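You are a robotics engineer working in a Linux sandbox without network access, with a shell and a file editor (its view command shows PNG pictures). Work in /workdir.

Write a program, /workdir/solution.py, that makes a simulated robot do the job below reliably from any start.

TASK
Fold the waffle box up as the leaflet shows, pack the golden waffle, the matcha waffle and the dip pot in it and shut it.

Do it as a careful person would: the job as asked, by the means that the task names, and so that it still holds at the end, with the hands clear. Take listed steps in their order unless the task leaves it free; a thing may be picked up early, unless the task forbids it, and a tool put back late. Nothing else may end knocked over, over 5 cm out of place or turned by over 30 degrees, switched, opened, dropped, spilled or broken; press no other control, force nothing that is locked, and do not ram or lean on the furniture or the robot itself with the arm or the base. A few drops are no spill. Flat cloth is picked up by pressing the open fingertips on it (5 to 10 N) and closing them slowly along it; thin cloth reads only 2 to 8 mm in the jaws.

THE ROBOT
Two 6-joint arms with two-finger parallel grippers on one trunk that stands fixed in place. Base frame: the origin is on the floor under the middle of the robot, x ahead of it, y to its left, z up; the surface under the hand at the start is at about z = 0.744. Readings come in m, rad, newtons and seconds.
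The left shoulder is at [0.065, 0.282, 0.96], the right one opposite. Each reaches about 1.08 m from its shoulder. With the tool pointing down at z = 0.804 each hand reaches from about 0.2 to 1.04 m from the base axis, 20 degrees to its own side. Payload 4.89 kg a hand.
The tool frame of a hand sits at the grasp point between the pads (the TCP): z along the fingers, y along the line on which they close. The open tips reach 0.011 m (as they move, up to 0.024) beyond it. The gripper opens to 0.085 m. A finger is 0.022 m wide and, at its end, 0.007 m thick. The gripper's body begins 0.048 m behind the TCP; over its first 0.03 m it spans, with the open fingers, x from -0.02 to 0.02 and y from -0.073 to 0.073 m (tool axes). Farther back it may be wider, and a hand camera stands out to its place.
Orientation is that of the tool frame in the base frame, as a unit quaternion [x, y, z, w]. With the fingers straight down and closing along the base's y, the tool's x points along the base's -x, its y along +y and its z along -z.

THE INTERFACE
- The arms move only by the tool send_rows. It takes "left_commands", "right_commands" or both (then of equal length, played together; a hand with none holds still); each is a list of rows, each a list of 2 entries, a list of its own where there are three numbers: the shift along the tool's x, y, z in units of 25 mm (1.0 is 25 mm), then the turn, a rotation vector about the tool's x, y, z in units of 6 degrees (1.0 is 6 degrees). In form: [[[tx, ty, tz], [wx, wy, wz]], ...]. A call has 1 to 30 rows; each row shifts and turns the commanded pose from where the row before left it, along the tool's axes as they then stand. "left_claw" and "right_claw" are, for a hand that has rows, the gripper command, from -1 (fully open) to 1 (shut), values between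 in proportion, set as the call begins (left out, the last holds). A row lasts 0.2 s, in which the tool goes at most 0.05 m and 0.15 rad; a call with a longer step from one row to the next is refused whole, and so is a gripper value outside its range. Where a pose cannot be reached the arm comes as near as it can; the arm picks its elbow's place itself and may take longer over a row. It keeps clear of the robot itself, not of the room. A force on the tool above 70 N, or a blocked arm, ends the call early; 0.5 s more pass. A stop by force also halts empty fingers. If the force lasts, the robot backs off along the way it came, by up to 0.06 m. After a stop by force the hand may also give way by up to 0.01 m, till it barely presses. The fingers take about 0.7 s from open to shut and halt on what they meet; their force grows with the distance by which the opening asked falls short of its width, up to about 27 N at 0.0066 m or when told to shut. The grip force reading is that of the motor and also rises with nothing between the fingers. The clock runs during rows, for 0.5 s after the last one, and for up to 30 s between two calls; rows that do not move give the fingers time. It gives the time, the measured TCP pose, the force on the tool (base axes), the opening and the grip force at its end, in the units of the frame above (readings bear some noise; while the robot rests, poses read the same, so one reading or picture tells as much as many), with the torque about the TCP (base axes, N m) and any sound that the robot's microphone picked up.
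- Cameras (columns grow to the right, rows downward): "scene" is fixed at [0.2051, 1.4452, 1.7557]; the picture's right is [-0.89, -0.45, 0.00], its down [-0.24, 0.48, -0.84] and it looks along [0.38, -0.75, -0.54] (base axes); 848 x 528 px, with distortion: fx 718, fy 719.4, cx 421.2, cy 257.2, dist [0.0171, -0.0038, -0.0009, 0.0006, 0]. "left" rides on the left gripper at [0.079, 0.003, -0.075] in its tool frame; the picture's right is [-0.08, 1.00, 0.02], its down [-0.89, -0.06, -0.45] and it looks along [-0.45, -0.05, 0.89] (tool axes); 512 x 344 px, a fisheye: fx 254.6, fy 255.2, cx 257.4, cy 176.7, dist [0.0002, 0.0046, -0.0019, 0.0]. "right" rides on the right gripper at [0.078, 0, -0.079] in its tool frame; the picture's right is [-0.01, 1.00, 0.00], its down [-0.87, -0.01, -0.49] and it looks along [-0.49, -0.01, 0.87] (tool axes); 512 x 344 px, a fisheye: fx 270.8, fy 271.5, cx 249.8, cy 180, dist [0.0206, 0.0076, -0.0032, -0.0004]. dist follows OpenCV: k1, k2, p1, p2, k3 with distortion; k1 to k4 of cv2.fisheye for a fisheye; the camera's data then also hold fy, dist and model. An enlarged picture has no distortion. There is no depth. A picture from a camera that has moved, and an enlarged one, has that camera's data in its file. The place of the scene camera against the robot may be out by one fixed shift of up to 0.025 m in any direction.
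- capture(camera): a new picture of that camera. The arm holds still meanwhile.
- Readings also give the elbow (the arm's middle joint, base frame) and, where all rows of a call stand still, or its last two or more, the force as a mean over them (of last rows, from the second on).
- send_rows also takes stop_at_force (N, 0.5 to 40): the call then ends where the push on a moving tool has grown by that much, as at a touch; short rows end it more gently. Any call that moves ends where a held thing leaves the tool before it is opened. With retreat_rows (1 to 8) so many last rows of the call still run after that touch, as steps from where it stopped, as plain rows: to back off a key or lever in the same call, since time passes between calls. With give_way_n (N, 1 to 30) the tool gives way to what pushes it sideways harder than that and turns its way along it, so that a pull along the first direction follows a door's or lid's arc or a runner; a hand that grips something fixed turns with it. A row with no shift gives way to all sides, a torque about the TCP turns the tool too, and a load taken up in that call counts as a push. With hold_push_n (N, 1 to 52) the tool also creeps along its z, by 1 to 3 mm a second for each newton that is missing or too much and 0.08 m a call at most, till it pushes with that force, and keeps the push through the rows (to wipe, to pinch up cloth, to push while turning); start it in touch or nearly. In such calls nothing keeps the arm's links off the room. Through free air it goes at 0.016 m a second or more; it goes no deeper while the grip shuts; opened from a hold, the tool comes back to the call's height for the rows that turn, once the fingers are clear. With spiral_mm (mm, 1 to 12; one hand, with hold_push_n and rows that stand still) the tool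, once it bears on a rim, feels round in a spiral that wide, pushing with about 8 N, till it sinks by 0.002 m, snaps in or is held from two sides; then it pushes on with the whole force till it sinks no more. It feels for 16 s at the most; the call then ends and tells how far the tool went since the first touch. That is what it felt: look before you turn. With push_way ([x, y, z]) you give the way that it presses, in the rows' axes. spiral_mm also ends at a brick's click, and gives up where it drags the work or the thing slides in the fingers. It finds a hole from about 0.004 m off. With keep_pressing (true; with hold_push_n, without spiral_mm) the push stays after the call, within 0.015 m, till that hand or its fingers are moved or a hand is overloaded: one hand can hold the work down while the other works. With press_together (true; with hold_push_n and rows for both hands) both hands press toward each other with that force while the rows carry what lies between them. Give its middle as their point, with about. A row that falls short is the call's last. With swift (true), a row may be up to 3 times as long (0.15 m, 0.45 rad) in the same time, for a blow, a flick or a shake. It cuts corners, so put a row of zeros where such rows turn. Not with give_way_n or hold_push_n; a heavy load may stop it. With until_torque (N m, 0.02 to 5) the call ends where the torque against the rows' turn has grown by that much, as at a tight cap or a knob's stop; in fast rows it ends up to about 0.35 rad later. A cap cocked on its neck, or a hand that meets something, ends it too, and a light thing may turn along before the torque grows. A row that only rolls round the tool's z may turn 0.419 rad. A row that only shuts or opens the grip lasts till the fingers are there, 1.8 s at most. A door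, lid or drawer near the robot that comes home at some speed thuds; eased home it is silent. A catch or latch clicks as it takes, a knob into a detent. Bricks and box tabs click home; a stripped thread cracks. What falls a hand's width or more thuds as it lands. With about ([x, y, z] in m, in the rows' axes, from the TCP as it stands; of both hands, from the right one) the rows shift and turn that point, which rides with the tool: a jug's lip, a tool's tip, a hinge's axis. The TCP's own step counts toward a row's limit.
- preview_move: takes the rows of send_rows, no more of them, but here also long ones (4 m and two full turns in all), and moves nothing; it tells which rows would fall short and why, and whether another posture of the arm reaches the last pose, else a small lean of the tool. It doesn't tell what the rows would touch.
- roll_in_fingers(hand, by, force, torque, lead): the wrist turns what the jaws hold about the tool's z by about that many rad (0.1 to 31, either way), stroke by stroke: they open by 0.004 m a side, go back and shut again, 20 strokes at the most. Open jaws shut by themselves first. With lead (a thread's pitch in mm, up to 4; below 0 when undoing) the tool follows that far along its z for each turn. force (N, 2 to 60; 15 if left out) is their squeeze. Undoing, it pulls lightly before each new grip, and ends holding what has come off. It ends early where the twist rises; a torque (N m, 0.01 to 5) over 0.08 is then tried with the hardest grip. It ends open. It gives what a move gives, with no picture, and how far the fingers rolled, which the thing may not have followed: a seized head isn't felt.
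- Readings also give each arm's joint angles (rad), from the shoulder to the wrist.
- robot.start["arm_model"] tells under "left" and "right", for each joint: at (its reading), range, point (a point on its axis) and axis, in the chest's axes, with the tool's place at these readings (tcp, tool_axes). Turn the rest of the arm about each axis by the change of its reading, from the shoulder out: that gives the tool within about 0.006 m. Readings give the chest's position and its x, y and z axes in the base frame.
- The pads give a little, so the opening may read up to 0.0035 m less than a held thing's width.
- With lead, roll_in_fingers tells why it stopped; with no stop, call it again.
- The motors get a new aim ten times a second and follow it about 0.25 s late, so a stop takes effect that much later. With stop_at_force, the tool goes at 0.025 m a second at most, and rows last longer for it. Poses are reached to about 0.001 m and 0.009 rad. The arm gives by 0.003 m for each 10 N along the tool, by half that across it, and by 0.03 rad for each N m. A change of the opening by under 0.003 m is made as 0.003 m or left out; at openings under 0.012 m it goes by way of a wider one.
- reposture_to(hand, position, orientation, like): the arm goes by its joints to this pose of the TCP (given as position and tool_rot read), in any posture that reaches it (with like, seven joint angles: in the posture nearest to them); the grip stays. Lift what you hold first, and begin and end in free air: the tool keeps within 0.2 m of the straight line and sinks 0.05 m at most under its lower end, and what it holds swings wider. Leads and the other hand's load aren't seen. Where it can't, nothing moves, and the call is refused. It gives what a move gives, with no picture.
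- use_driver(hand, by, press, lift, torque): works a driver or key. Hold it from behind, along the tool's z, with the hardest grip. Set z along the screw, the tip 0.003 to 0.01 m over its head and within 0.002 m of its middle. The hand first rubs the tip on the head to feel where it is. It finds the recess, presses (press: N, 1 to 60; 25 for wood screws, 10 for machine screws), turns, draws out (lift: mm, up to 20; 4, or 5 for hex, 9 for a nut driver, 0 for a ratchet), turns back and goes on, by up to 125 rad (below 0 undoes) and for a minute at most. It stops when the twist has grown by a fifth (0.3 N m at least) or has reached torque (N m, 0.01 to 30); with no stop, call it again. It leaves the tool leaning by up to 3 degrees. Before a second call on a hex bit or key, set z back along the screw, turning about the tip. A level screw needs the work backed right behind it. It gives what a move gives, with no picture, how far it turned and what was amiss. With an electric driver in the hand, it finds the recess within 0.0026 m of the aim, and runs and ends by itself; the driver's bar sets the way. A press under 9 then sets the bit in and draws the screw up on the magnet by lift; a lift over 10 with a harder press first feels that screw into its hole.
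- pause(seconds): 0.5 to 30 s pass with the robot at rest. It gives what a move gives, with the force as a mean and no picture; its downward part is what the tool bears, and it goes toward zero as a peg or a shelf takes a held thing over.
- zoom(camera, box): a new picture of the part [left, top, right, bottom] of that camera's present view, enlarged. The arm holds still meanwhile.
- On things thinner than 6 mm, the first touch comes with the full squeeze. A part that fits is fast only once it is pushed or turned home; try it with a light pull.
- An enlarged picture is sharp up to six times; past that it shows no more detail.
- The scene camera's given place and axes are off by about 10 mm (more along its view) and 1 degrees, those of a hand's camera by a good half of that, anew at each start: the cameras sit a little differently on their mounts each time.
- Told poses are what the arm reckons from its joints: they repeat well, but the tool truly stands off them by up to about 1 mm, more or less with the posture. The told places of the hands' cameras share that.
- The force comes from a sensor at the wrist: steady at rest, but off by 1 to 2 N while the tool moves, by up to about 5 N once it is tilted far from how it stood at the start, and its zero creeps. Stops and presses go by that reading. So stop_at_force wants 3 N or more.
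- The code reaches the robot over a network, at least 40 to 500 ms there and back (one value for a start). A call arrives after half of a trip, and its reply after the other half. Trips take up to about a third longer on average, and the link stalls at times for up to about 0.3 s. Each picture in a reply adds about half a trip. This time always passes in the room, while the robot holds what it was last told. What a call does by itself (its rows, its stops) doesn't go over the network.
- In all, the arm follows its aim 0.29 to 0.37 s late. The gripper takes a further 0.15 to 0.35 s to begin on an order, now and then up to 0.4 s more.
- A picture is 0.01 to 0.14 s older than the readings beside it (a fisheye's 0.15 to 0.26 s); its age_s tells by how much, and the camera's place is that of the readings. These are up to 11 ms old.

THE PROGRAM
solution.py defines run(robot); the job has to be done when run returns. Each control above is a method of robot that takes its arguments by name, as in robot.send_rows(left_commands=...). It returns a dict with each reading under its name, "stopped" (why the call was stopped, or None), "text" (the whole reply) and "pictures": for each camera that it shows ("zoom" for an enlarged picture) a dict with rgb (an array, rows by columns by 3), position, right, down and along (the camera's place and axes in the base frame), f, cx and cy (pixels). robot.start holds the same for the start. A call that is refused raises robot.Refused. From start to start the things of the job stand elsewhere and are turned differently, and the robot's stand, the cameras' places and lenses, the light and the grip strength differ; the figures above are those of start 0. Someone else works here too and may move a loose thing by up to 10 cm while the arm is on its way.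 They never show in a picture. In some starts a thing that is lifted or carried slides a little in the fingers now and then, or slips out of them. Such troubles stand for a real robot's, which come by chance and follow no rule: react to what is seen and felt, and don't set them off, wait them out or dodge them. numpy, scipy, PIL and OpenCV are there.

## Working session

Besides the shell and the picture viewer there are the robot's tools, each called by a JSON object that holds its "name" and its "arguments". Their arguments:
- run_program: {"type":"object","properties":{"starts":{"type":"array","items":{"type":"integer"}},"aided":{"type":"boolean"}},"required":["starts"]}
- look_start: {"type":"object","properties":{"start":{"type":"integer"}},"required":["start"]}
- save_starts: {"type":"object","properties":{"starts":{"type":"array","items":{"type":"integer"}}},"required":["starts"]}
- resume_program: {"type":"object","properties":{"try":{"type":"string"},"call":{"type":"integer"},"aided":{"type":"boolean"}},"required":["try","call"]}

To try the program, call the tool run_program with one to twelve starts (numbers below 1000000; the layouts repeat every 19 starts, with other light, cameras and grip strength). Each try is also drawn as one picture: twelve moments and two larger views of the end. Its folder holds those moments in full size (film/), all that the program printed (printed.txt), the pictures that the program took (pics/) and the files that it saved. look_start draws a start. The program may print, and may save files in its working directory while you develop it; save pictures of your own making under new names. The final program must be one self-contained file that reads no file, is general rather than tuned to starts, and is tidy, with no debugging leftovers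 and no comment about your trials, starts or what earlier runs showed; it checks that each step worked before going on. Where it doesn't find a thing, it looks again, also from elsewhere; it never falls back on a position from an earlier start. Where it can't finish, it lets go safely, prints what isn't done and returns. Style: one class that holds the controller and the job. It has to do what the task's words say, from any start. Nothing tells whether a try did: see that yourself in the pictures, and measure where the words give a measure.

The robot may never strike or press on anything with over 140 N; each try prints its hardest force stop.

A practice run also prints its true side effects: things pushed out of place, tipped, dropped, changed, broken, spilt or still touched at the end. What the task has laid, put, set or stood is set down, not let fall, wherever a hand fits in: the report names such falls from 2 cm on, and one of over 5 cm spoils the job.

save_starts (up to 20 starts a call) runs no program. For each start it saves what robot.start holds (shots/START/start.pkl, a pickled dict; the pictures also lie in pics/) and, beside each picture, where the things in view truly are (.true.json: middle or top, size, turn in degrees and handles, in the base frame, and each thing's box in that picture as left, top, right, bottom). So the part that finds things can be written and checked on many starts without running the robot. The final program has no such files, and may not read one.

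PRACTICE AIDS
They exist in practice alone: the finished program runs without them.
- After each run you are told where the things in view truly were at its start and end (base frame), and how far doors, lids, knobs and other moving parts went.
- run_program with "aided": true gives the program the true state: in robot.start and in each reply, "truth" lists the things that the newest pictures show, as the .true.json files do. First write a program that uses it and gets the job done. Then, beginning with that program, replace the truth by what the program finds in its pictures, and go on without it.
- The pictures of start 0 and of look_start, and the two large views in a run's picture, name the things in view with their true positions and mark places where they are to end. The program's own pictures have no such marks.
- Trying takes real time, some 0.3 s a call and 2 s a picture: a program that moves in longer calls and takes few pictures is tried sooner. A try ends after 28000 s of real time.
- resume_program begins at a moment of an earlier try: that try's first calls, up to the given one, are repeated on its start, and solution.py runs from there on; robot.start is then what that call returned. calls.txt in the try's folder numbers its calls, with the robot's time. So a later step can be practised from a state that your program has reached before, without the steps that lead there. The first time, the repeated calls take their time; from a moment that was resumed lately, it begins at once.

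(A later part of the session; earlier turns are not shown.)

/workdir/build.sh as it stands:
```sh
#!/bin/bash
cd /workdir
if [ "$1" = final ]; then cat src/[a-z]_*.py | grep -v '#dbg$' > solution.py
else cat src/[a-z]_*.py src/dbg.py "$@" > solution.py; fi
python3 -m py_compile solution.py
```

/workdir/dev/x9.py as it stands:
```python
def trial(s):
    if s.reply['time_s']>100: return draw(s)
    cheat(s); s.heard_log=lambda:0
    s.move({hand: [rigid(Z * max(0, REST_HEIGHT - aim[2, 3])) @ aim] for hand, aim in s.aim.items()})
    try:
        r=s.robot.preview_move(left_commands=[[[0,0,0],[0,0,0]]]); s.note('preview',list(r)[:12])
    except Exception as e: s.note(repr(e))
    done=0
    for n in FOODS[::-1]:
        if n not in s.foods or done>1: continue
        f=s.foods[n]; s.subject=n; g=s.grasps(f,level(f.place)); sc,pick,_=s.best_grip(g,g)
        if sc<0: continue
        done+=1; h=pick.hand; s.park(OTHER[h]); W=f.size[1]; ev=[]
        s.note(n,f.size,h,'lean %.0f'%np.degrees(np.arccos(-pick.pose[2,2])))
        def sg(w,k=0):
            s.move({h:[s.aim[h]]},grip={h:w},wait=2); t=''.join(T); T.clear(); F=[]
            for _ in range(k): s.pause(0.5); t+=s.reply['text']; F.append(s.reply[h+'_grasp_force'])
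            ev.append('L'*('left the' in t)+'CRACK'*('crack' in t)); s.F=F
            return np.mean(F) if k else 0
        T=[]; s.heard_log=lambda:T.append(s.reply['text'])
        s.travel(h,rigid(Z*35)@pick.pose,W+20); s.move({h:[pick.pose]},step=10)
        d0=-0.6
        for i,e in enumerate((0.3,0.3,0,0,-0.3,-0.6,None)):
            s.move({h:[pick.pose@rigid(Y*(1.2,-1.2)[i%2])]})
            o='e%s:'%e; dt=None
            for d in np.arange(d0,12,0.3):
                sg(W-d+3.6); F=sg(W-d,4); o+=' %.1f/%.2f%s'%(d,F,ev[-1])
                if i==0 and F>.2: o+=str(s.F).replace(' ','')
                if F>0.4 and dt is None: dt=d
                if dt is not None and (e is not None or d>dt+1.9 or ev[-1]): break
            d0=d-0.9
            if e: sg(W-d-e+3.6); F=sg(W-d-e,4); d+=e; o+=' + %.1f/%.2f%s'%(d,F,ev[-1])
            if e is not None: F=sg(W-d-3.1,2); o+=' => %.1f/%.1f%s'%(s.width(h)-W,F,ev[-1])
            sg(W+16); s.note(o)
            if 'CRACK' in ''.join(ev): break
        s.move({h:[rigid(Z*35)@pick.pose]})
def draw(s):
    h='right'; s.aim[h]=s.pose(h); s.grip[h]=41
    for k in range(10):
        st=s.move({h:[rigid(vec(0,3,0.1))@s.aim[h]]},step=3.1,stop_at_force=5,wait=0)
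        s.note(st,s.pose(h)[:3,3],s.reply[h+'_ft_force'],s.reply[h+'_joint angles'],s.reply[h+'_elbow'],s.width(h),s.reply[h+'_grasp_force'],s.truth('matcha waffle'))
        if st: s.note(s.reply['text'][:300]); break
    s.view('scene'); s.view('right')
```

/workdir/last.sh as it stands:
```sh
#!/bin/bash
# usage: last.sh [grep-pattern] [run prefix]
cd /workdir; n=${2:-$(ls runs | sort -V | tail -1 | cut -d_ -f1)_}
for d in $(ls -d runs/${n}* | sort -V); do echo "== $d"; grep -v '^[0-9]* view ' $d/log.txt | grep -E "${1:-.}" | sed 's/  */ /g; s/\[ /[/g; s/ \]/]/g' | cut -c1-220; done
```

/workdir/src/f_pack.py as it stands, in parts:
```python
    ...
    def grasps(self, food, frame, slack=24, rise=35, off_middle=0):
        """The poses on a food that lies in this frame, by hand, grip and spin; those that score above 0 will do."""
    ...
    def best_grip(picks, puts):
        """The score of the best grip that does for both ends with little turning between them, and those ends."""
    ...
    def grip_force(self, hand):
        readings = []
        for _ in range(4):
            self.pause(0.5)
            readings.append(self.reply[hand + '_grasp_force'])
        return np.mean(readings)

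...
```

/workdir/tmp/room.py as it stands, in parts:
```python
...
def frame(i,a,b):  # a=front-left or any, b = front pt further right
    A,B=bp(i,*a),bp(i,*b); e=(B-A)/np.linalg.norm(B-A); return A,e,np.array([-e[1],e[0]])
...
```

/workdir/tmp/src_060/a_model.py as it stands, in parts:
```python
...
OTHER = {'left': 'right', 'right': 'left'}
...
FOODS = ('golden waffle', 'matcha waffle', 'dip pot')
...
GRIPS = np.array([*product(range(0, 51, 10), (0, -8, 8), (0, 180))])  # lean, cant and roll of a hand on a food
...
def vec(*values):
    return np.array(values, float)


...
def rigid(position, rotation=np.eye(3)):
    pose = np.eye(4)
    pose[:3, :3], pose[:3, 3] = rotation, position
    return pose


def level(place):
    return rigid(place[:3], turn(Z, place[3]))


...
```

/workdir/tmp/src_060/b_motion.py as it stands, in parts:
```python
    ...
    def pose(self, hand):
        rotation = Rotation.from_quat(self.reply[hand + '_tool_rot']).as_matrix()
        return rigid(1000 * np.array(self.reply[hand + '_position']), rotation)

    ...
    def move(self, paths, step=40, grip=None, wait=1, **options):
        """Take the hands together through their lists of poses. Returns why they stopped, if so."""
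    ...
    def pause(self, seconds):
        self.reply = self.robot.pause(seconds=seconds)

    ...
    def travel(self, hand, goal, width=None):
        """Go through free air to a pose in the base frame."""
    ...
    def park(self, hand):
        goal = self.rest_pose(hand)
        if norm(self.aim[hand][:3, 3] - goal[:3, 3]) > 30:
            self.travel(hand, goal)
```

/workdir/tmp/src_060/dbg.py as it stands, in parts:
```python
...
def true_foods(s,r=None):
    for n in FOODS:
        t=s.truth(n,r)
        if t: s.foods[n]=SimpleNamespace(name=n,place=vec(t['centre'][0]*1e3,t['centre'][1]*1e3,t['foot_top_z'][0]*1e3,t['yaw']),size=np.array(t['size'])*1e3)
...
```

{"name": "run_program", "arguments": {"starts": [108,96,10,25,6,95,103,11], "aided": true}}

```text
start 108: the program ran to its end; ended at 937 s after 610 calls; force stops 0; side effects: wb matcha broken; wb dip broken; picture: runs/062_start108/film.png
truly, at the start (base frame, m): waffle box middle [0.849, -0.061, 0.75], turned 157.0 degrees; golden waffle middle [0.76, -0.608, 0.759], turned -118.0 degrees; waffle box inside top [0.848, -0.062, 0.752], turned 157.0 degrees; matcha waffle middle [0.646, -0.463, 0.759], turned -84.0 degrees; dip pot middle [0.882, -0.585, 0.761], turned 22.0 degrees; waffle box right back ear middle [0.7, -0.11, 0.75], turned to 0.0 degrees (shut 90.0, open 0.0); waffle box right side middle [0.74, -0.015, 0.75], turned to 0.0 degrees (shut 90.0, open 0.0); waffle box right lid wing middle [0.671, -0.208, 0.75], turned to 0.0 degrees (shut 90.0, open 0.0); waffle box right front ear middle [0.78, 0.079, 0.75], turned to -0.0 degrees (shut 90.0, open 0.0); waffle box back wall middle [0.809, -0.156, 0.75], turned to -0.0 degrees (shut 90.0, open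 0.0); waffle box lid flap middle [0.735, -0.333, 0.75], turned to 0.0 degrees (shut 90.0, open 0.0); waffle box lid middle [0.771, -0.246, 0.75], turned to 0.0 degrees (shut 90.0, open 0.0)
truly, at the end (base frame, m): waffle box middle [0.849, -0.061, 0.75], turned 157.0 degrees; golden waffle middle [0.76, -0.608, 0.759], turned -118.0 degrees; waffle box inside top [0.848, -0.062, 0.752], turned 157.0 degrees; matcha waffle middle [0.647, -0.463, 0.759], turned -84.0 degrees; dip pot middle [0.882, -0.587, 0.761], turned 20.0 degrees; waffle box lid flap middle [0.735, -0.333, 0.75], turned to 0.0 degrees (shut 90.0, open 0.0); waffle box lid middle [0.771, -0.246, 0.75], turned to 0.0 degrees (shut 90.0, open 0.0); waffle box right lid wing middle [0.671, -0.208, 0.75], turned to 0.0 degrees (shut 90.0, open 0.0); waffle box left lid wing middle [0.869, -0.291, 0.75], turned to 0.0 degrees (shut 90.0, open 0.0); waffle box back wall middle [0.809, -0.156, 0.75], turned to -0.0 degrees (shut 90.0, open 0.0); waffle box right back ear middle [0.7, -0.11, 0.75], turned to 0.0 degrees (shut 90.0, open 0.0); waffle box left back ear middle [0.918, -0.201, 0.75], turned to 0.0 degrees (shut 90.0, open 0.0)
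truly, parts that move: waffle box right back ear turns from 90 (shut) to 0 (open) degrees: 0 at the start, 0 to 0 on the way, 0 at the end; waffle box right side turns from 90 (shut) to 0 (open) degrees: 0 at the start, 0 to 0 on the way, 0 at the end; waffle box right lid wing turns from 90 (shut) to 0 (open) degrees: 0 at the start, 0 to 0 on the way, 0 at the end; waffle box right front ear turns from 90 (shut) to 0 (open) degrees: -0 at the start, -0 to -0 on the way, -0 at the end; waffle box back wall turns from 90 (shut) to 0 (open) degrees: -0 at the start, -0 to -0 on the way, -0 at the end; waffle box lid flap turns from 90 (shut) to 0 (open) degrees: 0 at the start, 0 to 0 on the way, 0 at the end; waffle box lid turns from 90 (shut) to 0 (open) degrees: 0 at the start, 0 to 0 on the way, 0 at the end; waffle box left lid wing turns from 90 (shut) to 0 (open) degrees: 0 at the start, 0 to 0 on the way, 0 at the end

start 96: the program ran to its end; ended at 458 s after 344 calls; force stops 0; side effects: wb dip broken; picture: runs/062_start96/film.png
truly, at the start (base frame, m): waffle box middle [0.839, 0.011, 0.742], turned 169.0 degrees; golden waffle middle [0.869, -0.385, 0.75], turned -44.0 degrees; waffle box inside top [0.839, 0.009, 0.744], turned 169.0 degrees; matcha waffle middle [0.648, -0.347, 0.75], turned 113.0 degrees; dip pot middle [0.958, -0.382, 0.753], turned 70.0 degrees; waffle box right lid wing middle [0.695, -0.169, 0.742], turned to 0.0 degrees (shut 90.0, open 0.0); waffle box right side middle [0.723, 0.034, 0.742], turned to -0.0 degrees (shut 90.0, open 0.0); waffle box right front ear middle [0.743, 0.134, 0.742], turned to -0.0 degrees (shut 90.0, open 0.0); waffle box right back ear middle [0.704, -0.067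, 0.742], turned to 0.0 degrees (shut 90.0, open 0.0); waffle box lid flap middle [0.782, -0.278, 0.742], turned to 0.0 degrees (shut 90.0, open 0.0); waffle box lid middle [0.8, -0.186, 0.742], turned to 0.0 degrees (shut 90.0, open 0.0); waffle box front wall middle [0.859, 0.112, 0.742], turned to -0.0 degrees (shut 90.0, open 0.0); waffle box back wall middle [0.819, -0.09, 0.742], turned to -0.0 degrees (shut 90.0, open 0.0); waffle box wall top middle [0.865, 0.142, 0.742], turned to -0.0 degrees (shut 90.0, open 0.0); waffle box inner wall middle [0.87, 0.171, 0.742], turned to -0.0 degrees (shut 90.0, open 0.0)
truly, at the end (base frame, m): waffle box middle [0.839, 0.011, 0.742], turned 169.0 degrees; golden waffle middle [0.869, -0.385, 0.75], turned -44.0 degrees; waffle box inside top [0.839, 0.009, 0.744], turned 169.0 degrees; matcha waffle middle [0.647, -0.35, 0.75], turned 113.0 degrees; dip pot middle [0.959, -0.381, 0.753], turned 70.0 degrees; waffle box lid flap middle [0.782, -0.278, 0.742], turned to 0.0 degrees (shut 90.0, open 0.0); waffle box right lid wing middle [0.695, -0.169, 0.742], turned to 0.0 degrees (shut 90.0, open 0.0); waffle box lid middle [0.8, -0.186, 0.742], turned to 0.0 degrees (shut 90.0, open 0.0); waffle box right back ear middle [0.704, -0.067, 0.742], turned to 0.0 degrees (shut 90.0, open 0.0); waffle box left lid wing middle [0.905, -0.21, 0.742], turned to 0.0 degrees (shut 90.0, open 0.0); waffle box back wall middle [0.819, -0.09, 0.742], turned to -0.0 degrees (shut 90.0, open 0.0); waffle box left back ear middle [0.935, -0.112, 0.742], turned to 0.0 degrees (shut 90.0, open 0.0); waffle box right side middle [0.723, 0.034, 0.742], turned to -0.0 degrees (shut 90.0, open 0.0)
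truly, parts that move: waffle box right lid wing turns from 90 (shut) to 0 (open) degrees: 0 at the start, 0 to 0 on the way, 0 at the end; waffle box right side turns from 90 (shut) to 0 (open) degrees: -0 at the start, -0 to -0 on the way, -0 at the end; waffle box right front ear turns from 90 (shut) to 0 (open) degrees: -0 at the start, -0 to -0 on the way, -0 at the end; waffle box right back ear turns from 90 (shut) to 0 (open) degrees: 0 at the start, 0 to 0 on the way, 0 at the end; waffle box lid flap turns from 90 (shut) to 0 (open) degrees: 0 at the start, 0 to 0 on the way, 0 at the end; waffle box lid turns from 90 (shut) to 0 (open) degrees: 0 at the start, 0 to 0 on the way, 0 at the end; waffle box front wall turns from 90 (shut) to 0 (open) degrees: -0 at the start, -0 to -0 on the way, -0 at the end; waffle box back wall turns from 90 (shut) to 0 (open) degrees: -0 at the start, -0 to -0 on the way, -0 at the end

start 10: the program ran to its end; ended at 828 s after 598 calls; force stops 0; side effects: none; picture: runs/062_start10/film.png
truly, at the start (base frame, m): waffle box middle [0.805, 0.022, 0.734], turned 149.0 degrees; golden waffle middle [0.667, -0.356, 0.742], turned 168.0 degrees; waffle box inside top [0.804, 0.02, 0.735], turned 149.0 degrees; matcha waffle middle [0.801, -0.366, 0.742], turned 64.0 degrees; dip pot middle [0.874, -0.457, 0.743], turned -38.0 degrees; waffle box lid flap middle [0.653, -0.23, 0.734], turned to 0.0 degrees (shut 90.0, open 0.0); waffle box right back ear middle [0.651, -0.005, 0.734], turned to 0.0 degrees (shut 90.0, open 0.0); waffle box right lid wing middle [0.608, -0.098, 0.734], turned to 0.0 degrees (shut 90.0, open 0.0); waffle box right side middle [0.704, 0.083, 0.734], turned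 to 0.0 degrees (shut 90.0, open 0.0); waffle box lid middle [0.701, -0.15, 0.734], turned to -0.0 degrees (shut 90.0, open 0.0); waffle box back wall middle [0.752, -0.066, 0.734], turned to -0.0 degrees (shut 90.0, open 0.0); waffle box left lid wing middle [0.791, -0.209, 0.734], turned to 0.0 degrees (shut 90.0, open 0.0); waffle box right front ear middle [0.757, 0.171, 0.734], turned to -0.0 degrees (shut 90.0, open 0.0)
truly, at the end (base frame, m): waffle box middle [0.805, 0.022, 0.734], turned 149.0 degrees; golden waffle middle [0.667, -0.356, 0.742], turned 168.0 degrees; waffle box inside top [0.804, 0.02, 0.735], turned 149.0 degrees; matcha waffle middle [0.8, -0.365, 0.742], turned 64.0 degrees; dip pot middle [0.873, -0.457, 0.743], turned -42.0 degrees; waffle box left lid wing middle [0.791, -0.209, 0.734], turned to 0.0 degrees (shut 90.0, open 0.0); waffle box lid flap middle [0.653, -0.23, 0.734], turned to 0.0 degrees (shut 90.0, open 0.0); waffle box lid middle [0.701, -0.15, 0.734], turned to -0.0 degrees (shut 90.0, open 0.0); waffle box left back ear middle [0.853, -0.127, 0.734], turned to 0.0 degrees (shut 90.0, open 0.0); waffle box back wall middle [0.752, -0.066, 0.734], turned to -0.0 degrees (shut 90.0, open 0.0); waffle box leaflet middle [1.064, -0.188, 0.865], turned -113.0 degrees; waffle box right lid wing middle [0.608, -0.098, 0.734], turned to 0.0 degrees (shut 90.0, open 0.0); waffle box left side middle [0.906, -0.039, 0.734], turned to -0.0 degrees (shut 90.0, open 0.0); waffle box right back ear middle [0.651, -0.005, 0.734], turned to 0.0 degrees (shut 90.0, open 0.0); waffle box left front ear middle [0.959, 0.048, 0.734], turned to -0.0 degrees (shut 90.0, open 0.0)
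truly, parts that move: waffle box lid flap turns from 90 (shut) to 0 (open) degrees: 0 at the start, 0 to 0 on the way, 0 at the end; waffle box right back ear turns from 90 (shut) to 0 (open) degrees: 0 at the start, 0 to 0 on the way, 0 at the end; waffle box right lid wing turns from 90 (shut) to 0 (open) degrees: 0 at the start, 0 to 0 on the way, 0 at the end; waffle box right side turns from 90 (shut) to 0 (open) degrees: 0 at the start, 0 to 0 on the way, 0 at the end; waffle box lid turns from 90 (shut) to 0 (open) degrees: -0 at the start, -0 to -0 on the way, -0 at the end; waffle box back wall turns from 90 (shut) to 0 (open) degrees: -0 at the start, -0 to -0 on the way, -0 at the end; waffle box left lid wing turns from 90 (shut) to 0 (open) degrees: 0 at the start, 0 to 0 on the way, 0 at the end; waffle box right front ear turns from 90 (shut) to 0 (open) degrees: -0 at the start, -0 to -0 on the way, -0 at the end

start 25: the program ran to its end; ended at 733 s after 614 calls; force stops 0; side effects: wb dip broken; picture: runs/062_start25/film.png
truly, at the start (base frame, m): waffle box middle [0.777, 0.012, 0.733], turned -2.0 degrees; golden waffle middle [0.903, -0.308, 0.742], turned -7.0 degrees; waffle box inside top [0.777, 0.014, 0.735], turned -2.0 degrees; matcha waffle middle [0.721, -0.436, 0.742], turned 64.0 degrees; dip pot middle [0.868, -0.399, 0.745], turned 68.0 degrees; waffle box left back ear middle [0.663, 0.119, 0.733], turned to 0.0 degrees (shut 90.0, open 0.0); waffle box left lid wing middle [0.678, 0.22, 0.733], turned to 0.0 degrees (shut 90.0, open 0.0); waffle box left side middle [0.659, 0.017, 0.733], turned to -0.0 degrees (shut 90.0, open 0.0); waffle box back wall middle [0.781, 0.115, 0.733], turned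 to -0.0 degrees (shut 90.0, open 0.0); waffle box lid middle [0.785, 0.213, 0.733], turned to 0.0 degrees (shut 90.0, open 0.0); waffle box lid flap middle [0.788, 0.306, 0.733], turned to 0.0 degrees (shut 90.0, open 0.0); waffle box left front ear middle [0.655, -0.086, 0.733], turned to -0.0 degrees (shut 90.0, open 0.0); waffle box right back ear middle [0.899, 0.11, 0.733], turned to 0.0 degrees (shut 90.0, open 0.0); waffle box right lid wing middle [0.892, 0.212, 0.733], turned to 0.0 degrees (shut 90.0, open 0.0); waffle box front wall middle [0.772, -0.091, 0.733], turned to -0.0 degrees (shut 90.0, open 0.0); waffle box right side middle [0.895, 0.007, 0.733], turned to -0.0 degrees (shut 90.0, open 0.0)
truly, at the end (base frame, m): waffle box middle [0.777, 0.012, 0.733], turned -2.0 degrees; golden waffle middle [0.903, -0.308, 0.742], turned -7.0 degrees; waffle box inside top [0.777, 0.014, 0.735], turned -2.0 degrees; matcha waffle middle [0.718, -0.438, 0.742], turned 64.0 degrees; dip pot middle [0.866, -0.399, 0.745], turned 66.0 degrees; waffle box inner wall middle [0.77, -0.151, 0.733], turned to -0.0 degrees (shut 90.0, open 0.0); waffle box wall top middle [0.771, -0.121, 0.733], turned to -0.0 degrees (shut 90.0, open 0.0); waffle box front wall middle [0.772, -0.091, 0.733], turned to -0.0 degrees (shut 90.0, open 0.0); waffle box left front ear middle [0.655, -0.086, 0.733], turned to -0.0 degrees (shut 90.0, open 0.0); waffle box right front ear middle [0.89, -0.095, 0.733], turned to -0.0 degrees (shut 90.0, open 0.0)
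truly, parts that move: waffle box left back ear turns from 90 (shut) to 0 (open) degrees: 0 at the start, 0 to 0 on the way, 0 at the end; waffle box left lid wing turns from 90 (shut) to 0 (open) degrees: 0 at the start, 0 to 0 on the way, 0 at the end; waffle box left side turns from 90 (shut) to 0 (open) degrees: -0 at the start, -0 to -0 on the way, -0 at the end; waffle box back wall turns from 90 (shut) to 0 (open) degrees: -0 at the start, -0 to -0 on the way, -0 at the end; waffle box lid turns from 90 (shut) to 0 (open) degrees: 0 at the start, 0 to 0 on the way, 0 at the end; waffle box lid flap turns from 90 (shut) to 0 (open) degrees: 0 at the start, 0 to 0 on the way, 0 at the end; waffle box left front ear turns from 90 (shut) to 0 (open) degrees: -0 at the start, -0 to -0 on the way, -0 at the end; waffle box right back ear turns from 90 (shut) to 0 (open) degrees: 0 at the start, 0 to 0 on the way, 0 at the end

start 6: the program ran to its end; ended at 746 s after 574 calls; force stops 0; side effects: none; picture: runs/062_start6/film.png
truly, at the start (base frame, m): waffle box middle [0.777, 0.012, 0.733], turned -2.0 degrees; golden waffle middle [0.903, -0.308, 0.742], turned -7.0 degrees; waffle box inside top [0.777, 0.014, 0.735], turned -2.0 degrees; matcha waffle middle [0.721, -0.436, 0.742], turned 64.0 degrees; dip pot middle [0.868, -0.399, 0.745], turned 68.0 degrees; waffle box left back ear middle [0.663, 0.119, 0.733], turned to 0.0 degrees (shut 90.0, open 0.0); waffle box left side middle [0.659, 0.017, 0.733], turned to -0.0 degrees (shut 90.0, open 0.0); waffle box left lid wing middle [0.678, 0.22, 0.733], turned to 0.0 degrees (shut 90.0, open 0.0); waffle box left front ear middle [0.655, -0.086, 0.733], turned to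 -0.0 degrees (shut 90.0, open 0.0); waffle box back wall middle [0.781, 0.115, 0.733], turned to -0.0 degrees (shut 90.0, open 0.0); waffle box lid middle [0.785, 0.213, 0.733], turned to 0.0 degrees (shut 90.0, open 0.0); waffle box inner wall middle [0.77, -0.151, 0.733], turned to -0.0 degrees (shut 90.0, open 0.0); waffle box lid flap middle [0.788, 0.306, 0.733], turned to 0.0 degrees (shut 90.0, open 0.0)
truly, at the end (base frame, m): waffle box middle [0.777, 0.012, 0.733], turned -2.0 degrees; golden waffle middle [0.903, -0.308, 0.742], turned -7.0 degrees; waffle box inside top [0.777, 0.014, 0.735], turned -2.0 degrees; matcha waffle middle [0.719, -0.437, 0.742], turned 64.0 degrees; dip pot middle [0.866, -0.398, 0.745], turned 67.0 degrees; waffle box inner wall middle [0.77, -0.151, 0.733], turned to -0.0 degrees (shut 90.0, open 0.0); waffle box wall top middle [0.771, -0.121, 0.733], turned to -0.0 degrees (shut 90.0, open 0.0); waffle box front wall middle [0.772, -0.091, 0.733], turned to -0.0 degrees (shut 90.0, open 0.0); waffle box left front ear middle [0.655, -0.086, 0.733], turned to -0.0 degrees (shut 90.0, open 0.0); waffle box right front ear middle [0.89, -0.095, 0.733], turned to -0.0 degrees (shut 90.0, open 0.0)
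truly, parts that move: waffle box left back ear turns from 90 (shut) to 0 (open) degrees: 0 at the start, 0 to 0 on the way, 0 at the end; waffle box left side turns from 90 (shut) to 0 (open) degrees: -0 at the start, -0 to -0 on the way, -0 at the end; waffle box left lid wing turns from 90 (shut) to 0 (open) degrees: 0 at the start, 0 to 0 on the way, 0 at the end; waffle box left front ear turns from 90 (shut) to 0 (open) degrees: -0 at the start, -0 to -0 on the way, -0 at the end; waffle box back wall turns from 90 (shut) to 0 (open) degrees: -0 at the start, -0 to -0 on the way, -0 at the end; waffle box lid turns from 90 (shut) to 0 (open) degrees: 0 at the start, 0 to 0 on the way, 0 at the end; waffle box inner wall turns from 90 (shut) to 0 (open) degrees: -0 at the start, -0 to -0 on the way, -0 at the end; waffle box lid flap turns from 90 (shut) to 0 (open) degrees: 0 at the start, 0 to 0 on the way, 0 at the end

start 95: the program ran to its end; ended at 910 s after 575 calls; force stops 0; side effects: none; picture: runs/062_start95/film.png
truly, at the start (base frame, m): waffle box middle [0.749, 0.22, 0.745], turned -37.0 degrees; golden waffle middle [0.756, -0.267, 0.753], turned 115.0 degrees; waffle box inside top [0.75, 0.221, 0.747], turned -37.0 degrees; matcha waffle middle [0.92, -0.294, 0.753], turned 57.0 degrees; dip pot middle [0.829, -0.084, 0.756], turned 126.0 degrees; waffle box left front ear middle [0.593, 0.209, 0.745], turned to -0.0 degrees (shut 90.0, open 0.0); waffle box left side middle [0.655, 0.291, 0.745], turned to -0.0 degrees (shut 90.0, open 0.0); waffle box wall top middle [0.669, 0.114, 0.745], turned to -0.0 degrees (shut 90.0, open 0.0); waffle box front wall middle [0.687, 0.137, 0.745], turned to -0.0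 degrees (shut 90.0, open 0.0); waffle box inner wall middle [0.651, 0.09, 0.745], turned to -0.0 degrees (shut 90.0, open 0.0); waffle box left back ear middle [0.717, 0.373, 0.745], turned to 0.0 degrees (shut 90.0, open 0.0); waffle box right front ear middle [0.781, 0.067, 0.745], turned to -0.0 degrees (shut 90.0, open 0.0)
truly, at the end (base frame, m): waffle box middle [0.749, 0.22, 0.745], turned -37.0 degrees; golden waffle middle [0.756, -0.267, 0.753], turned 115.0 degrees; waffle box inside top [0.75, 0.221, 0.747], turned -37.0 degrees; matcha waffle middle [0.917, -0.302, 0.753], turned 60.0 degrees; dip pot middle [0.829, -0.085, 0.756], turned 126.0 degrees; waffle box right front ear middle [0.781, 0.067, 0.745], turned to -0.0 degrees (shut 90.0, open 0.0); waffle box right side middle [0.843, 0.148, 0.745], turned to -0.0 degrees (shut 90.0, open 0.0)
truly, parts that move: waffle box left front ear turns from 90 (shut) to 0 (open) degrees: -0 at the start, -0 to -0 on the way, -0 at the end; waffle box left side turns from 90 (shut) to 0 (open) degrees: -0 at the start, -0 to -0 on the way, -0 at the end; waffle box wall top turns from 90 (shut) to 0 (open) degrees: -0 at the start, -0 to -0 on the way, -0 at the end; waffle box front wall turns from 90 (shut) to 0 (open) degrees: -0 at the start, -0 to -0 on the way, -0 at the end; waffle box inner wall turns from 90 (shut) to 0 (open) degrees: -0 at the start, -0 to -0 on the way, -0 at the end; waffle box left back ear turns from 90 (shut) to 0 (open) degrees: 0 at the start, 0 to 0 on the way, 0 at the end; waffle box right front ear turns from 90 (shut) to 0 (open) degrees: -0 at the start, -0 to -0 on the way, -0 at the end; waffle box right side turns from 90 (shut) to 0 (open) degrees: -0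 at the start, -0 to -0 on the way, -0 at the end

start 103: the program ran to its end; ended at 711 s after 566 calls; force stops 0; side effects: none; picture: runs/062_start103/film.png
truly, at the start (base frame, m): waffle box middle [0.786, 0.224, 0.746], turned 158.0 degrees; golden waffle middle [0.871, -0.254, 0.755], turned 86.0 degrees; waffle box inside top [0.785, 0.222, 0.748], turned 158.0 degrees; matcha waffle middle [0.767, -0.464, 0.755], turned 103.0 degrees; dip pot middle [0.854, -0.369, 0.757], turned 35.0 degrees; waffle box right side middle [0.676, 0.268, 0.746], turned to 0.0 degrees (shut 90.0, open 0.0); waffle box right back ear middle [0.638, 0.173, 0.746], turned to 0.0 degrees (shut 90.0, open 0.0); waffle box right front ear middle [0.714, 0.363, 0.746], turned to -0.0 degrees (shut 90.0, open 0.0); waffle box back wall middle [0.747, 0.128, 0.746], turned to -0.0 degrees (shut 90.0, open 0.0); waffle box front wall middle [0.824, 0.32, 0.746], turned to -0.0 degrees (shut 90.0, open 0.0); waffle box wall top middle [0.835, 0.348, 0.746], turned to -0.0 degrees (shut 90.0, open 0.0); waffle box right lid wing middle [0.61, 0.074, 0.746], turned to 0.0 degrees (shut 90.0, open 0.0); waffle box inner wall middle [0.846, 0.375, 0.746], turned to -0.0 degrees (shut 90.0, open 0.0); waffle box lid middle [0.711, 0.037, 0.746], turned to -0.0 degrees (shut 90.0, open 0.0); waffle box left side middle [0.895, 0.18, 0.746], turned to -0.0 degrees (shut 90.0, open 0.0); waffle box left back ear middle [0.857, 0.085, 0.746], turned to 0.0 degrees (shut 90.0, open 0.0)
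truly, at the end (base frame, m): waffle box middle [0.786, 0.224, 0.746], turned 158.0 degrees; golden waffle middle [0.871, -0.254, 0.755], turned 86.0 degrees; waffle box inside top [0.785, 0.222, 0.748], turned 158.0 degrees; matcha waffle middle [0.767, -0.469, 0.755], turned 103.0 degrees; dip pot middle [0.853, -0.371, 0.757], turned 39.0 degrees; waffle box lid flap middle [0.676, -0.049, 0.746], turned to 0.0 degrees (shut 90.0, open 0.0)
truly, parts that move: waffle box right side turns from 90 (shut) to 0 (open) degrees: 0 at the start, 0 to 0 on the way, 0 at the end; waffle box right back ear turns from 90 (shut) to 0 (open) degrees: 0 at the start, 0 to 0 on the way, 0 at the end; waffle box right front ear turns from 90 (shut) to 0 (open) degrees: -0 at the start, -0 to -0 on the way, -0 at the end; waffle box back wall turns from 90 (shut) to 0 (open) degrees: -0 at the start, -0 to -0 on the way, -0 at the end; waffle box front wall turns from 90 (shut) to 0 (open) degrees: -0 at the start, -0 to -0 on the way, -0 at the end; waffle box wall top turns from 90 (shut) to 0 (open) degrees: -0 at the start, -0 to -0 on the way, -0 at the end; waffle box right lid wing turns from 90 (shut) to 0 (open) degrees: 0 at the start, 0 to 0 on the way, 0 at the end; waffle box inner wall turns from 90 (shut) to 0 (open) degrees: -0 at the start, -0 to -0 on the way, -0 at the end

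start 11: the program ran to its end; ended at 807 s after 572 calls; force stops 0; side effects: none; picture: runs/062_start11/film.png
truly, at the start (base frame, m): waffle box middle [0.76, 0.197, 0.735], turned 12.0 degrees; golden waffle middle [0.673, -0.162, 0.743], turned 104.0 degrees; waffle box inside top [0.76, 0.199, 0.736], turned 12.0 degrees; matcha waffle middle [0.763, -0.077, 0.743], turned 111.0 degrees; dip pot middle [1.067, -0.292, 0.745], turned -13.0 degrees; waffle box left back ear middle [0.624, 0.274, 0.735], turned to 0.0 degrees (shut 90.0, open 0.0); waffle box left lid wing middle [0.614, 0.376, 0.735], turned to 0.0 degrees (shut 90.0, open 0.0); waffle box left side middle [0.645, 0.173, 0.735], turned to -0.0 degrees (shut 90.0, open 0.0); waffle box back wall middle [0.74, 0.298, 0.735], turned to -0.0 degrees (shut 90.0, open 0.0); waffle box left front ear middle [0.666, 0.073, 0.735], turned to -0.0 degrees (shut 90.0, open 0.0); waffle box lid middle [0.72, 0.394, 0.735], turned to 0.0 degrees (shut 90.0, open 0.0); waffle box lid flap middle [0.701, 0.486, 0.735], turned to 0.0 degrees (shut 90.0, open 0.0)
truly, at the end (base frame, m): waffle box middle [0.76, 0.197, 0.735], turned 12.0 degrees; golden waffle middle [0.673, -0.162, 0.743], turned 104.0 degrees; waffle box inside top [0.76, 0.199, 0.736], turned 12.0 degrees; matcha waffle middle [0.762, -0.077, 0.743], turned 111.0 degrees; dip pot middle [1.068, -0.294, 0.745], turned -17.0 degrees; waffle box inner wall middle [0.793, 0.038, 0.735], turned to -0.0 degrees (shut 90.0, open 0.0); waffle box wall top middle [0.787, 0.067, 0.735], turned to -0.0 degrees (shut 90.0, open 0.0); waffle box front wall middle [0.781, 0.096, 0.735], turned to -0.0 degrees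 (shut 90.0, open 0.0); waffle box left front ear middle [0.666, 0.073, 0.735], turned to -0.0 degrees (shut 90.0, open 0.0); waffle box right front ear middle [0.897, 0.12, 0.735], turned to -0.0 degrees (shut 90.0, open 0.0); waffle box left side middle [0.645, 0.173, 0.735], turned to -0.0 degrees (shut 90.0, open 0.0); waffle box right side middle [0.876, 0.221, 0.735], turned to -0.0 degrees (shut 90.0, open 0.0); waffle box leaflet middle [1.131, 0.029, 0.866], turned -94.0 degrees; waffle box back wall middle [0.74, 0.298, 0.735], turned to -0.0 degrees (shut 90.0, open 0.0); waffle box left back ear middle [0.624, 0.274, 0.735], turned to 0.0 degrees (shut 90.0, open 0.0); waffle box right back ear middle [0.855, 0.321, 0.735], turned to 0.0 degrees (shut 90.0, open 0.0)
truly, parts that move: waffle box left back ear turns from 90 (shut) to 0 (open) degrees: 0 at the start, 0 to 0 on the way, 0 at the end; waffle box left lid wing turns from 90 (shut) to 0 (open) degrees: 0 at the start, 0 to 0 on the way, 0 at the end; waffle box left side turns from 90 (shut) to 0 (open) degrees: -0 at the start, -0 to -0 on the way, -0 at the end; waffle box back wall turns from 90 (shut) to 0 (open) degrees: -0 at the start, -0 to -0 on the way, -0 at the end; waffle box left front ear turns from 90 (shut) to 0 (open) degrees: -0 at the start, -0 to -0 on the way, -0 at the end; waffle box lid turns from 90 (shut) to 0 (open) degrees: 0 at the start, 0 to 0 on the way, 0 at the end; waffle box lid flap turns from 90 (shut) to 0 (open) degrees: 0 at the start, 0 to 0 on the way, 0 at the end; waffle box inner wall turns from 90 (shut) to 0 (open) degrees: -0 at the start, -0 to -0 on the way, -0 at the end
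```

```bash
cd /workdir; ./last.sh . 062 | sed -E 's/( -?[0-9.]+\/0\.[01][0-9]){2,}( -?[0-9.]+\/0\.[01][0-9])/ ..\2/g; s/\/0\./\/./g' | cut -c1-190
```

```text
== runs/062_start6
2 preview ['stopped', 'text', 'every row is in reach', 'truth', 'pictures']
6 dip pot [51. 51. 26.] right lean 10
90 e0.3: .. 0.3/.08 0.6/.32[0.4,0.3,0.2,0.4] 0.9/.15 1.2/.05 1.5/1.40[1.3,1.1,1.6,1.6] + 1.8/.57 => -2.1/8.2
135 e0.3: 0.6/.33 0.9/.10 1.2/.03 1.5/1.40 + 1.8/.78 => -2.1/7.7
151 e0: 0.6/.57 => -1.9/6.7
211 e0: .. 1.2/.08 1.5/1.25 => -2.1/7.2
233 e-0.3: 0.6/.47 + 0.3/.05 => -1.9/5.5
293 e-0.6: .. 0.9/.10 1.2/.85 + 0.6/.12 => -1.9/6.3
374 eNone: .. 1.2/.03 1.5/1.10 1.8/.52 2.1/1.70 2.4/2.50 2.7/5.45 3.0/.88L
376 matcha waffle [102. 48. 22.] right lean 20
433 e0.3: .. 0.3/.05 0.6/1.10[1.1,0.8,1.2,1.3] + 0.9/.53 => -5.6/1.9
480 e0.3: .. 0.3/.10 0.6/1.07 + 0.9/.78 => -3.2/1.2L
509 e0: -0.3/.05 -0.0/.08 0.3/.60 => -4.7/1.1
562 e0: .. 0.6/.08 0.9/.95 => -5.2/1.2
606 e-0.3: .. 0.6/.08 0.9/.70 + 0.6/.05 => -3.2/1.2
636 e-0.6: -0.0/.03 0.3/.57 + -0.3/.03 => -2.8/1.3
745 eNone: .. 0.9/.03 1.2/1.10 1.5/.60 1.8/.88 2.1/.67 2.4/1.27 2.7/1.17 3.0/.95 3.3/1.10
== runs/062_start10
2 preview ['stopped', 'text', 'every row is in reach', 'truth', 'pictures']
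7 dip pot [50. 50. 22.] right lean 10
72 e0.3: .. 0.3/.08 0.6/.43[0.3,0.2,0.6,0.6] + 0.9/.15 => -1.9/7.5
144 e0.3: .. 0.3/.08 0.6/.30 0.9/.40 1.2/.05 1.5/1.93 + 1.8/1.15 => -2.3/12.0
184 e0: .. 1.2/.12 1.5/1.52 => -2.3/9.2
208 e0: 0.6/.08 0.9/.70 => -2.3/7.8
280 e-0.3: .. 1.5/.08 1.8/2.30 + 1.5/1.25 => -2.7/9.2
313 e-0.6: 0.9/.03 1.2/.77 + 0.6/.08 => -1.9/5.0
413 eNone: .. 0.9/.10 1.2/.40 1.5/.55 1.8/.75 2.1/2.60 2.4/1.65 2.7/3.60 3.0/4.97 3.3/6.15 3.6/6.62
414 matcha waffle [99. 46. 21.] right lean 0
453 e0.3: -0.6/.10 -0.3/.62[0.4,0.5,0.8,0.8] + 0.0/.45 => -1.9/.6L
573 e0.3: .. 1.8/.15 2.1/.38 2.4/.70 + 2.7/.62 => -5.7/.9
589 e0: 1.5/.50 => -4.4/.9
629 e0: .. 1.2/.10 1.5/.57 => -4.4/.6
669 e-0.3: 0.6/.08 0.9/.05 1.2/.47 + 0.9/.05 => -4.0/.7
741 e-0.6: .. 1.8/.05 2.1/.70 + 1.5/.08 => -4.0/.6
827 eNone: 1.2/.08 1.5/.08 1.8/.50 2.1/.62 2.4/.68 2.7/.52 3.0/.53 3.3/.65 3.6/.80 3.9/.95L
== runs/062_start11
2 preview ['stopped', 'text', 'every row is in reach', 'truth', 'pictures']
7 dip pot [49. 49. 24.] right lean 41
8 travel right 32 lack 10.8
99 e0.3: .. 1.2/.08 1.5/1.15[1.3,1.2,1.1,1.0] + 1.8/.20 => -1.4/6.3
155 e0.3: 0.6/.00 0.9/.08 1.2/.32 1.5/.05 1.8/1.30 + 2.1/.80 => -1.4/8.8
180 e0: 0.9/.28 1.2/.53 => -1.4/5.1
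235 e0: .. 1.5/.08 1.8/1.07 => -1.7/7.6
292 e-0.3: 0.9/.25 1.2/.20 1.5/.07 1.8/.08 2.1/1.33 + 1.8/.50 => -1.7/7.2
339 e-0.6: 1.2/.25 1.5/.05 1.8/.10 2.1/1.40 + 1.5/.30 => -1.7/7.5
433 eNone: .. 1.8/.08 2.1/1.38 2.4/1.77 2.7/1.98 3.0/1.90 3.3/2.73 3.6/5.03 3.9/4.85 4.2/4.67
443 matcha waffle [95. 45. 20.] left lean 0
451 resync left [0.3 1.1 -1.6] 0.010
511 e0.3: .. 0.3/.08 0.6/.60[1.0,0.4,0.5,0.5] + 0.9/.05 => -3.5/2.0
575 e0.3: .. 0.9/.12 1.2/.73 + 1.5/.43 => -3.8/2.2
599 e0: 0.3/.28 0.6/.47 => -3.5/2.2
656 e0: .. 0.9/.08 1.2/.75 => -3.8/2.5
688 e-0.3: 0.3/.25 0.6/.78 + 0.3/.20 => -2.7/1.9
752 e-0.6: .. 0.3/.05 0.6/.20 0.9/.10 1.2/.80 + 0.6/.03 => -3.0/2.1
806 eNone: 0.3/.25 0.6/.12 0.9/.65 1.2/.42 1.5/.57 1.8/.62L
== runs/062_start25
2 preview ['stopped', 'text', 'every row is in reach', 'truth', 'pictures']
6 dip pot [51. 51. 26.] right lean 10
82 e0.3: .. 0.3/.05 0.6/.35[0.4,0.2,0.6,0.2] 0.9/.27[0.2,0.5,0.2,0.2] 1.2/.27[0.2,0.7,0.1,0.1] 1.5/1.07[1.1,0.7,1.3,1.2] + 1.8/.32 => -4.4/4.0
145 e0.3: .. 2.1/.03 2.4/.55 + 2.7/.60 => -5.1/4.3
207 e0: .. 3.3/.03 3.6/.80 => -5.5/4.4
242 e0: .. 3.3/.08 3.6/.75 => -5.5/4.5
290 e-0.3: 2.7/.23 .. 3.6/.05 3.9/.88 + 3.6/.65 => -5.5/4.2
332 e-0.6: .. 3.6/.05 3.9/.67 + 3.3/.05 => -5.5/4.2
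406 eNone: 3.0/.05 3.3/.08 3.6/.45 3.9/.57 4.2/.40 4.5/1.30 4.8/4.12 5.1/1.45 5.4/2.52 5.7/4.83CRACK
407 matcha waffle [102. 48. 22.] right lean 20
459 e0.3: .. 0.3/.05 0.6/.55[0.4,0.5,0.6,0.7] + 0.9/.70 => -4.0/2.6
480 e0.3: -0.3/.55 + -0.0/.05 => -2.9/1.4
535 e0: .. 0.3/.08 0.6/.75 => -3.2/1.2
563 e0: -0.3/.05 0.0/.05 0.3/1.18 => -3.6/2.2
611 e-0.3: .. 0.3/.05 0.6/.68 + 0.3/.03 => -3.2/2.0
646 e-0.6: -0.3/.10 -0.0/.00 0.3/.62 + -0.3/.05 => -3.6/1.8
732 eNone: .. 0.3/.05 0.6/.95 0.9/.72 1.2/.95 1.5/.92 1.8/1.38 2.1/1.45 2.4/2.02 2.7/1.37
== runs/062_start95
2 preview ['stopped', 'text', 'every row is in reach', 'truth', 'pictures']
7 dip pot [46. 46. 24.] right lean 0
99 e0.3: -0.6/.12 -0.3/.35[0.2,0.4,0.2,0.6] 0.0/.00 0.3/.05 0.6/.33[0.5,0.4,0.4,0.0] 0.9/.35[0.4,0.5,0.2,0.3] 1.2/1.50[1.6,1.6,1.4,1.4] + 1.5/2.10 => -1.1/9.9
144 e0.3: 0.3/.28 0.6/.05 0.9/1.10 + 1.2/.40 => -1.1/9.4
190 e0: -0.0/.20 0.3/.10 0.6/.00 0.9/.85 => -1.1/7.4
226 e0: -0.0/.30 0.3/.00 0.6/.42 => -1.1/7.5
299 e-0.3: .. 0.3/.10 0.6/.38 0.9/.35 1.2/1.60 + 0.9/.48 => -1.1/7.8
335 e-0.6: 0.3/.20 0.6/.53 + -0.0/.03 => -0.9/6.2
434 eNone: -0.3/.10 -0.0/.08 0.3/.33 0.6/.05 0.9/.08 1.2/1.55 1.5/1.85 1.8/2.12 2.1/2.65 2.4/3.50L
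436 matcha waffle [100. 47. 19.] right lean 13
580 e0.3: .. 1.8/.03 2.1/.40[0.6,0.5,0.1,0.4] 2.4/.37[0.0,0.7,0.6,0.2] 2.7/.30[0.4,0.3,0.2,0.3] 3.0/.68[0.5,1.2,0.9,0.1] + 3.3/.55 => -6.6/1.7
608 e0.3: 2.1/.53 + 2.4/.43 => -5.5/1.1
644 e0: 1.2/.23 1.5/.25 1.8/.42 => -5.0/.4
680 e0: 0.9/.18 1.2/.08 1.5/.47 => -5.0/.3
707 e-0.3: 0.6/.45 + 0.3/.48 => -2.6/.2
838 e-0.6: .. 1.5/.12 1.8/.33 2.1/.35 2.4/.35 2.7/.17 3.0/.57 + 2.4/.52 => -5.5/.8L
909 eNone: 2.1/.35 2.4/.30 2.7/.68 3.0/.40 3.3/.35 3.6/.30 3.9/.38L
== runs/062_start96
2 preview ['stopped', 'text', 'every row is in reach', 'truth', 'pictures']
7 dip pot [44. 44. 25.] right lean 20
9 travel right 22 lack 7.6
71 e0.3: .. 0.3/.10 0.6/.98[0.7,0.8,1.2,1.2] + 0.9/.62 => -2.9/.1LCRACK
72 matcha waffle [103. 48. 20.] right lean 10
112 e0.3: -0.6/.08 -0.3/.93[0.3,1.0,1.2,1.2] + 0.0/.25 => -1.9/.9L
203 e0.3: .. 0.9/.08 1.2/.20 1.5/.48 + 1.8/.90 => -6.3/2.6
234 e0: 0.6/.05 0.9/.08 1.2/.60 => -5.7/2.1
278 e0: .. 1.2/.05 1.5/1.40 => -5.7/2.3
325 e-0.3: .. 1.2/.05 1.5/1.08 + 1.2/.03 => -4.0/1.9L
378 e-0.6: 0.6/.05 0.9/.40 1.2/.23 1.5/.05 1.8/.93 + 1.2/.05 => -4.5/1.9
457 eNone: 0.9/.05 1.2/.10 1.5/.78 1.8/1.00 2.1/.97 2.4/1.45 2.7/.85 3.0/1.60 3.3/1.52 3.6/1.88
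== runs/062_start103
2 preview ['stopped', 'text', 'every row is in reach', 'truth', 'pictures']
6 dip pot [48. 48. 25.] right lean 30
87 e0.3: -0.6/.20 -0.3/.20 0.0/.20 0.3/.08 0.6/.28[0.3,0.4,0.3,0.1] 0.9/.15 1.2/.05 1.5/2.15[2.2,2.3,2.1,2.0] + 1.8/1.53 => -2.8/14.8
131 e0.3: 0.6/.20 0.9/.05 1.2/.35 1.5/2.33 + 1.8/1.52 => -2.8/14.4
167 e0: .. 1.2/.08 1.5/1.80 => -2.5/10.9
196 e0: 0.6/.15 0.9/.10 1.2/.82 => -2.5/9.5
240 e-0.3: 0.3/.20 0.6/.17 0.9/.30 1.2/.88 + 0.9/.27 => -2.5/8.9
305 e-0.6: 0.3/.05 0.6/.08 0.9/.40 1.2/.20 1.5/.20 1.8/.38 2.1/2.72 + 1.5/.15 => -2.8/11.6
366 eNone: 1.2/.68 1.5/.72 1.8/.45 2.1/3.03 2.4/1.83 2.7/4.08 3.0/5.58 3.3/6.95
367 matcha waffle [102. 48. 21.] right lean 50
422 e0.3: -0.6/.10 -0.3/.38[0.4,0.7,0.2,0.2] 0.0/.10 0.3/.20 0.6/.75[0.7,0.9,0.8,0.6] + 0.9/.47 => -4.5/1.2
459 e0.3: -0.3/.08 -0.0/.12 0.3/.53 + 0.6/.68 => -3.9/.7
482 e0: -0.6/.20 -0.3/.65 => -2.8/.9
532 e0: -1.2/.20 .. 0.0/.03 0.3/.90 => -3.3/1.6
576 e-0.3: -0.6/.08 -0.3/.20 0.0/.40 0.3/.83 + -0.0/.72 => -2.5/1.2
626 e-0.6: -0.6/.22 -0.3/.30 -0.0/.35 0.3/.05 0.6/.90 + -0.0/.03 => -2.8/4.3
710 eNone: -0.3/.30 -0.0/.15 0.3/.30 0.6/.53 0.9/.75 1.2/.93 1.5/1.20 1.8/.98 2.1/1.00 2.4/1.20 2.7/1.40
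== runs/062_start108
2 preview ['stopped', 'text', 'every row is in reach', 'truth', 'pictures']
7 dip pot [44. 44. 25.] right lean 20
80 e0.3: .. 0.3/.05 0.6/.50[0.3,0.8,0.4,0.5] + 0.9/.30 => -3.3/11.1
168 e0.3: .. 1.5/.10 1.8/1.55 + 2.1/1.18 => -4.0/12.8
248 e0: .. 1.8/.03 2.1/.30 2.4/.20 2.7/.05 3.0/1.83 => -5.1/13.7
292 e0: .. 2.7/.05 3.0/.50 => -4.8/10.1
364 e-0.3: .. 3.3/.10 3.6/1.15 + 3.3/.75 => -5.1/11.6
428 e-0.6: .. 3.6/.05 3.9/1.35 + 3.3/.10 => -5.8/.1LCRACK
429 matcha waffle [110. 52. 20.] right lean 0
508 e0.3: .. 0.6/.05 0.9/.70[0.8,1.2,0.0,0.8] + 1.2/.38 => -5.2/3.3
563 e0.3: 0.0/.03 0.3/.25 0.6/.20 0.9/.70 + 1.2/.62 => -4.5/1.0L
678 e0: .. 3.0/.05 3.3/.78 => -6.6/3.2
713 e0: 2.4/.10 2.7/.03 3.0/.55 => -7.4/3.1
778 e-0.3: .. 3.0/.03 3.3/.70 + 3.0/.05 => -5.6/1.1L
866 e-0.6: .. 4.2/.05 4.5/.57 + 3.9/.03 => -8.1/3.3
936 eNone: 3.6/.08 3.9/.05 4.2/.48 4.5/.50 4.8/.42 5.1/.70 5.4/.60L
```

```bash
cd /workdir
python3 - <<'EOF'
s=open('/workdir/dev/x9.py').read()
a=s.index("    try:\n        r=s.robot.preview"); b=s.index("def draw(s)")
new='''    T=[]; s.heard_log=lambda:T.append(s.reply['text'])
    def ev():
        t=''.join(T); T.clear(); return 'L'*('left the' in t)+'CRACK'*('crack' in t)
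    for n in FOODS[::-1]:
      for i in range(3):
        true_foods(s)
        if n not in s.foods: continue
        f=s.foods[n]; s.subject=n; g=s.grasps(f,level(f.place)); g.scores[g.scores>0]+=(30*(GRIPS[:,0]==(0,20,40)[i])[None,:,None]+0*g.scores)[g.scores>0]
        sc,pick,_=s.best_grip(g,g)
        if sc<0: continue
        h=pick.hand; s.park(OTHER[h]); W=f.size[1]
        def sg(w,k=0):
            s.move({h:[s.aim[h]]},grip={h:w},wait=2)
            return s.grip_force(h) if k else 0
        G=pick.pose@rigid(vec(0,(1,-1,0)[i],0)); G=rigid(pick.frame[:3,0]*(2,-3,1)[i])@G
        try: s.travel(h,rigid(Z*35)@G,W+20)
        except RuntimeError: continue
        s.move({h:[G]},step=10); s.pause(1); F0=s.reply[h+'_ft_force'][2]
        o='%s l%.0f:'%(n[0],np.degrees(np.arccos(-pick.pose[2,2])))
        for d in np.arange(-0.3,5,0.3):
            sg(W-d+3.6); F=sg(W-d,4); o+=' %.1f/%.2f%s'%(d,F,ev())
            if F>(1.0 if n[0]=='d' else 0.45): break
        def rel():
            t=s.truth(n)
            return '%s t%g F%.1f%s'%(np.array(t['centre'])*1e3-s.pose(h)[:3,3]-r0,t['tilt'],s.grip_force(h),ev()) if t else '?'
        r0=np.array(s.truth(n)['centre'])*1e3-s.pose(h)[:3,3]
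        U=rigid(Z*15)@G; s.move({h:[U]},step=8); s.pause(1); o+=' | w%.2f '%(F0-s.reply[h+'_ft_force'][2])+rel()
        V=rigid(Z*18)@U
        s.move({h:[V,U,V,U,V,*[rigid(v)@V for v in (38*X,-38*X,38*Y,-38*Y,0*X)],U]},step=40); o+=' | '+rel()
        s.move({h:[G]},step=3,stop_at_force=4); sg(W+16); ev(); s.note(o)
        s.move({h:[rigid(Z*35)@G]})
'''
open('/workdir/dev/x9.py','w').write(s[:a]+new+s[b:])
EOF
./build.sh dev/x9.py
```

```text
(no output)
```

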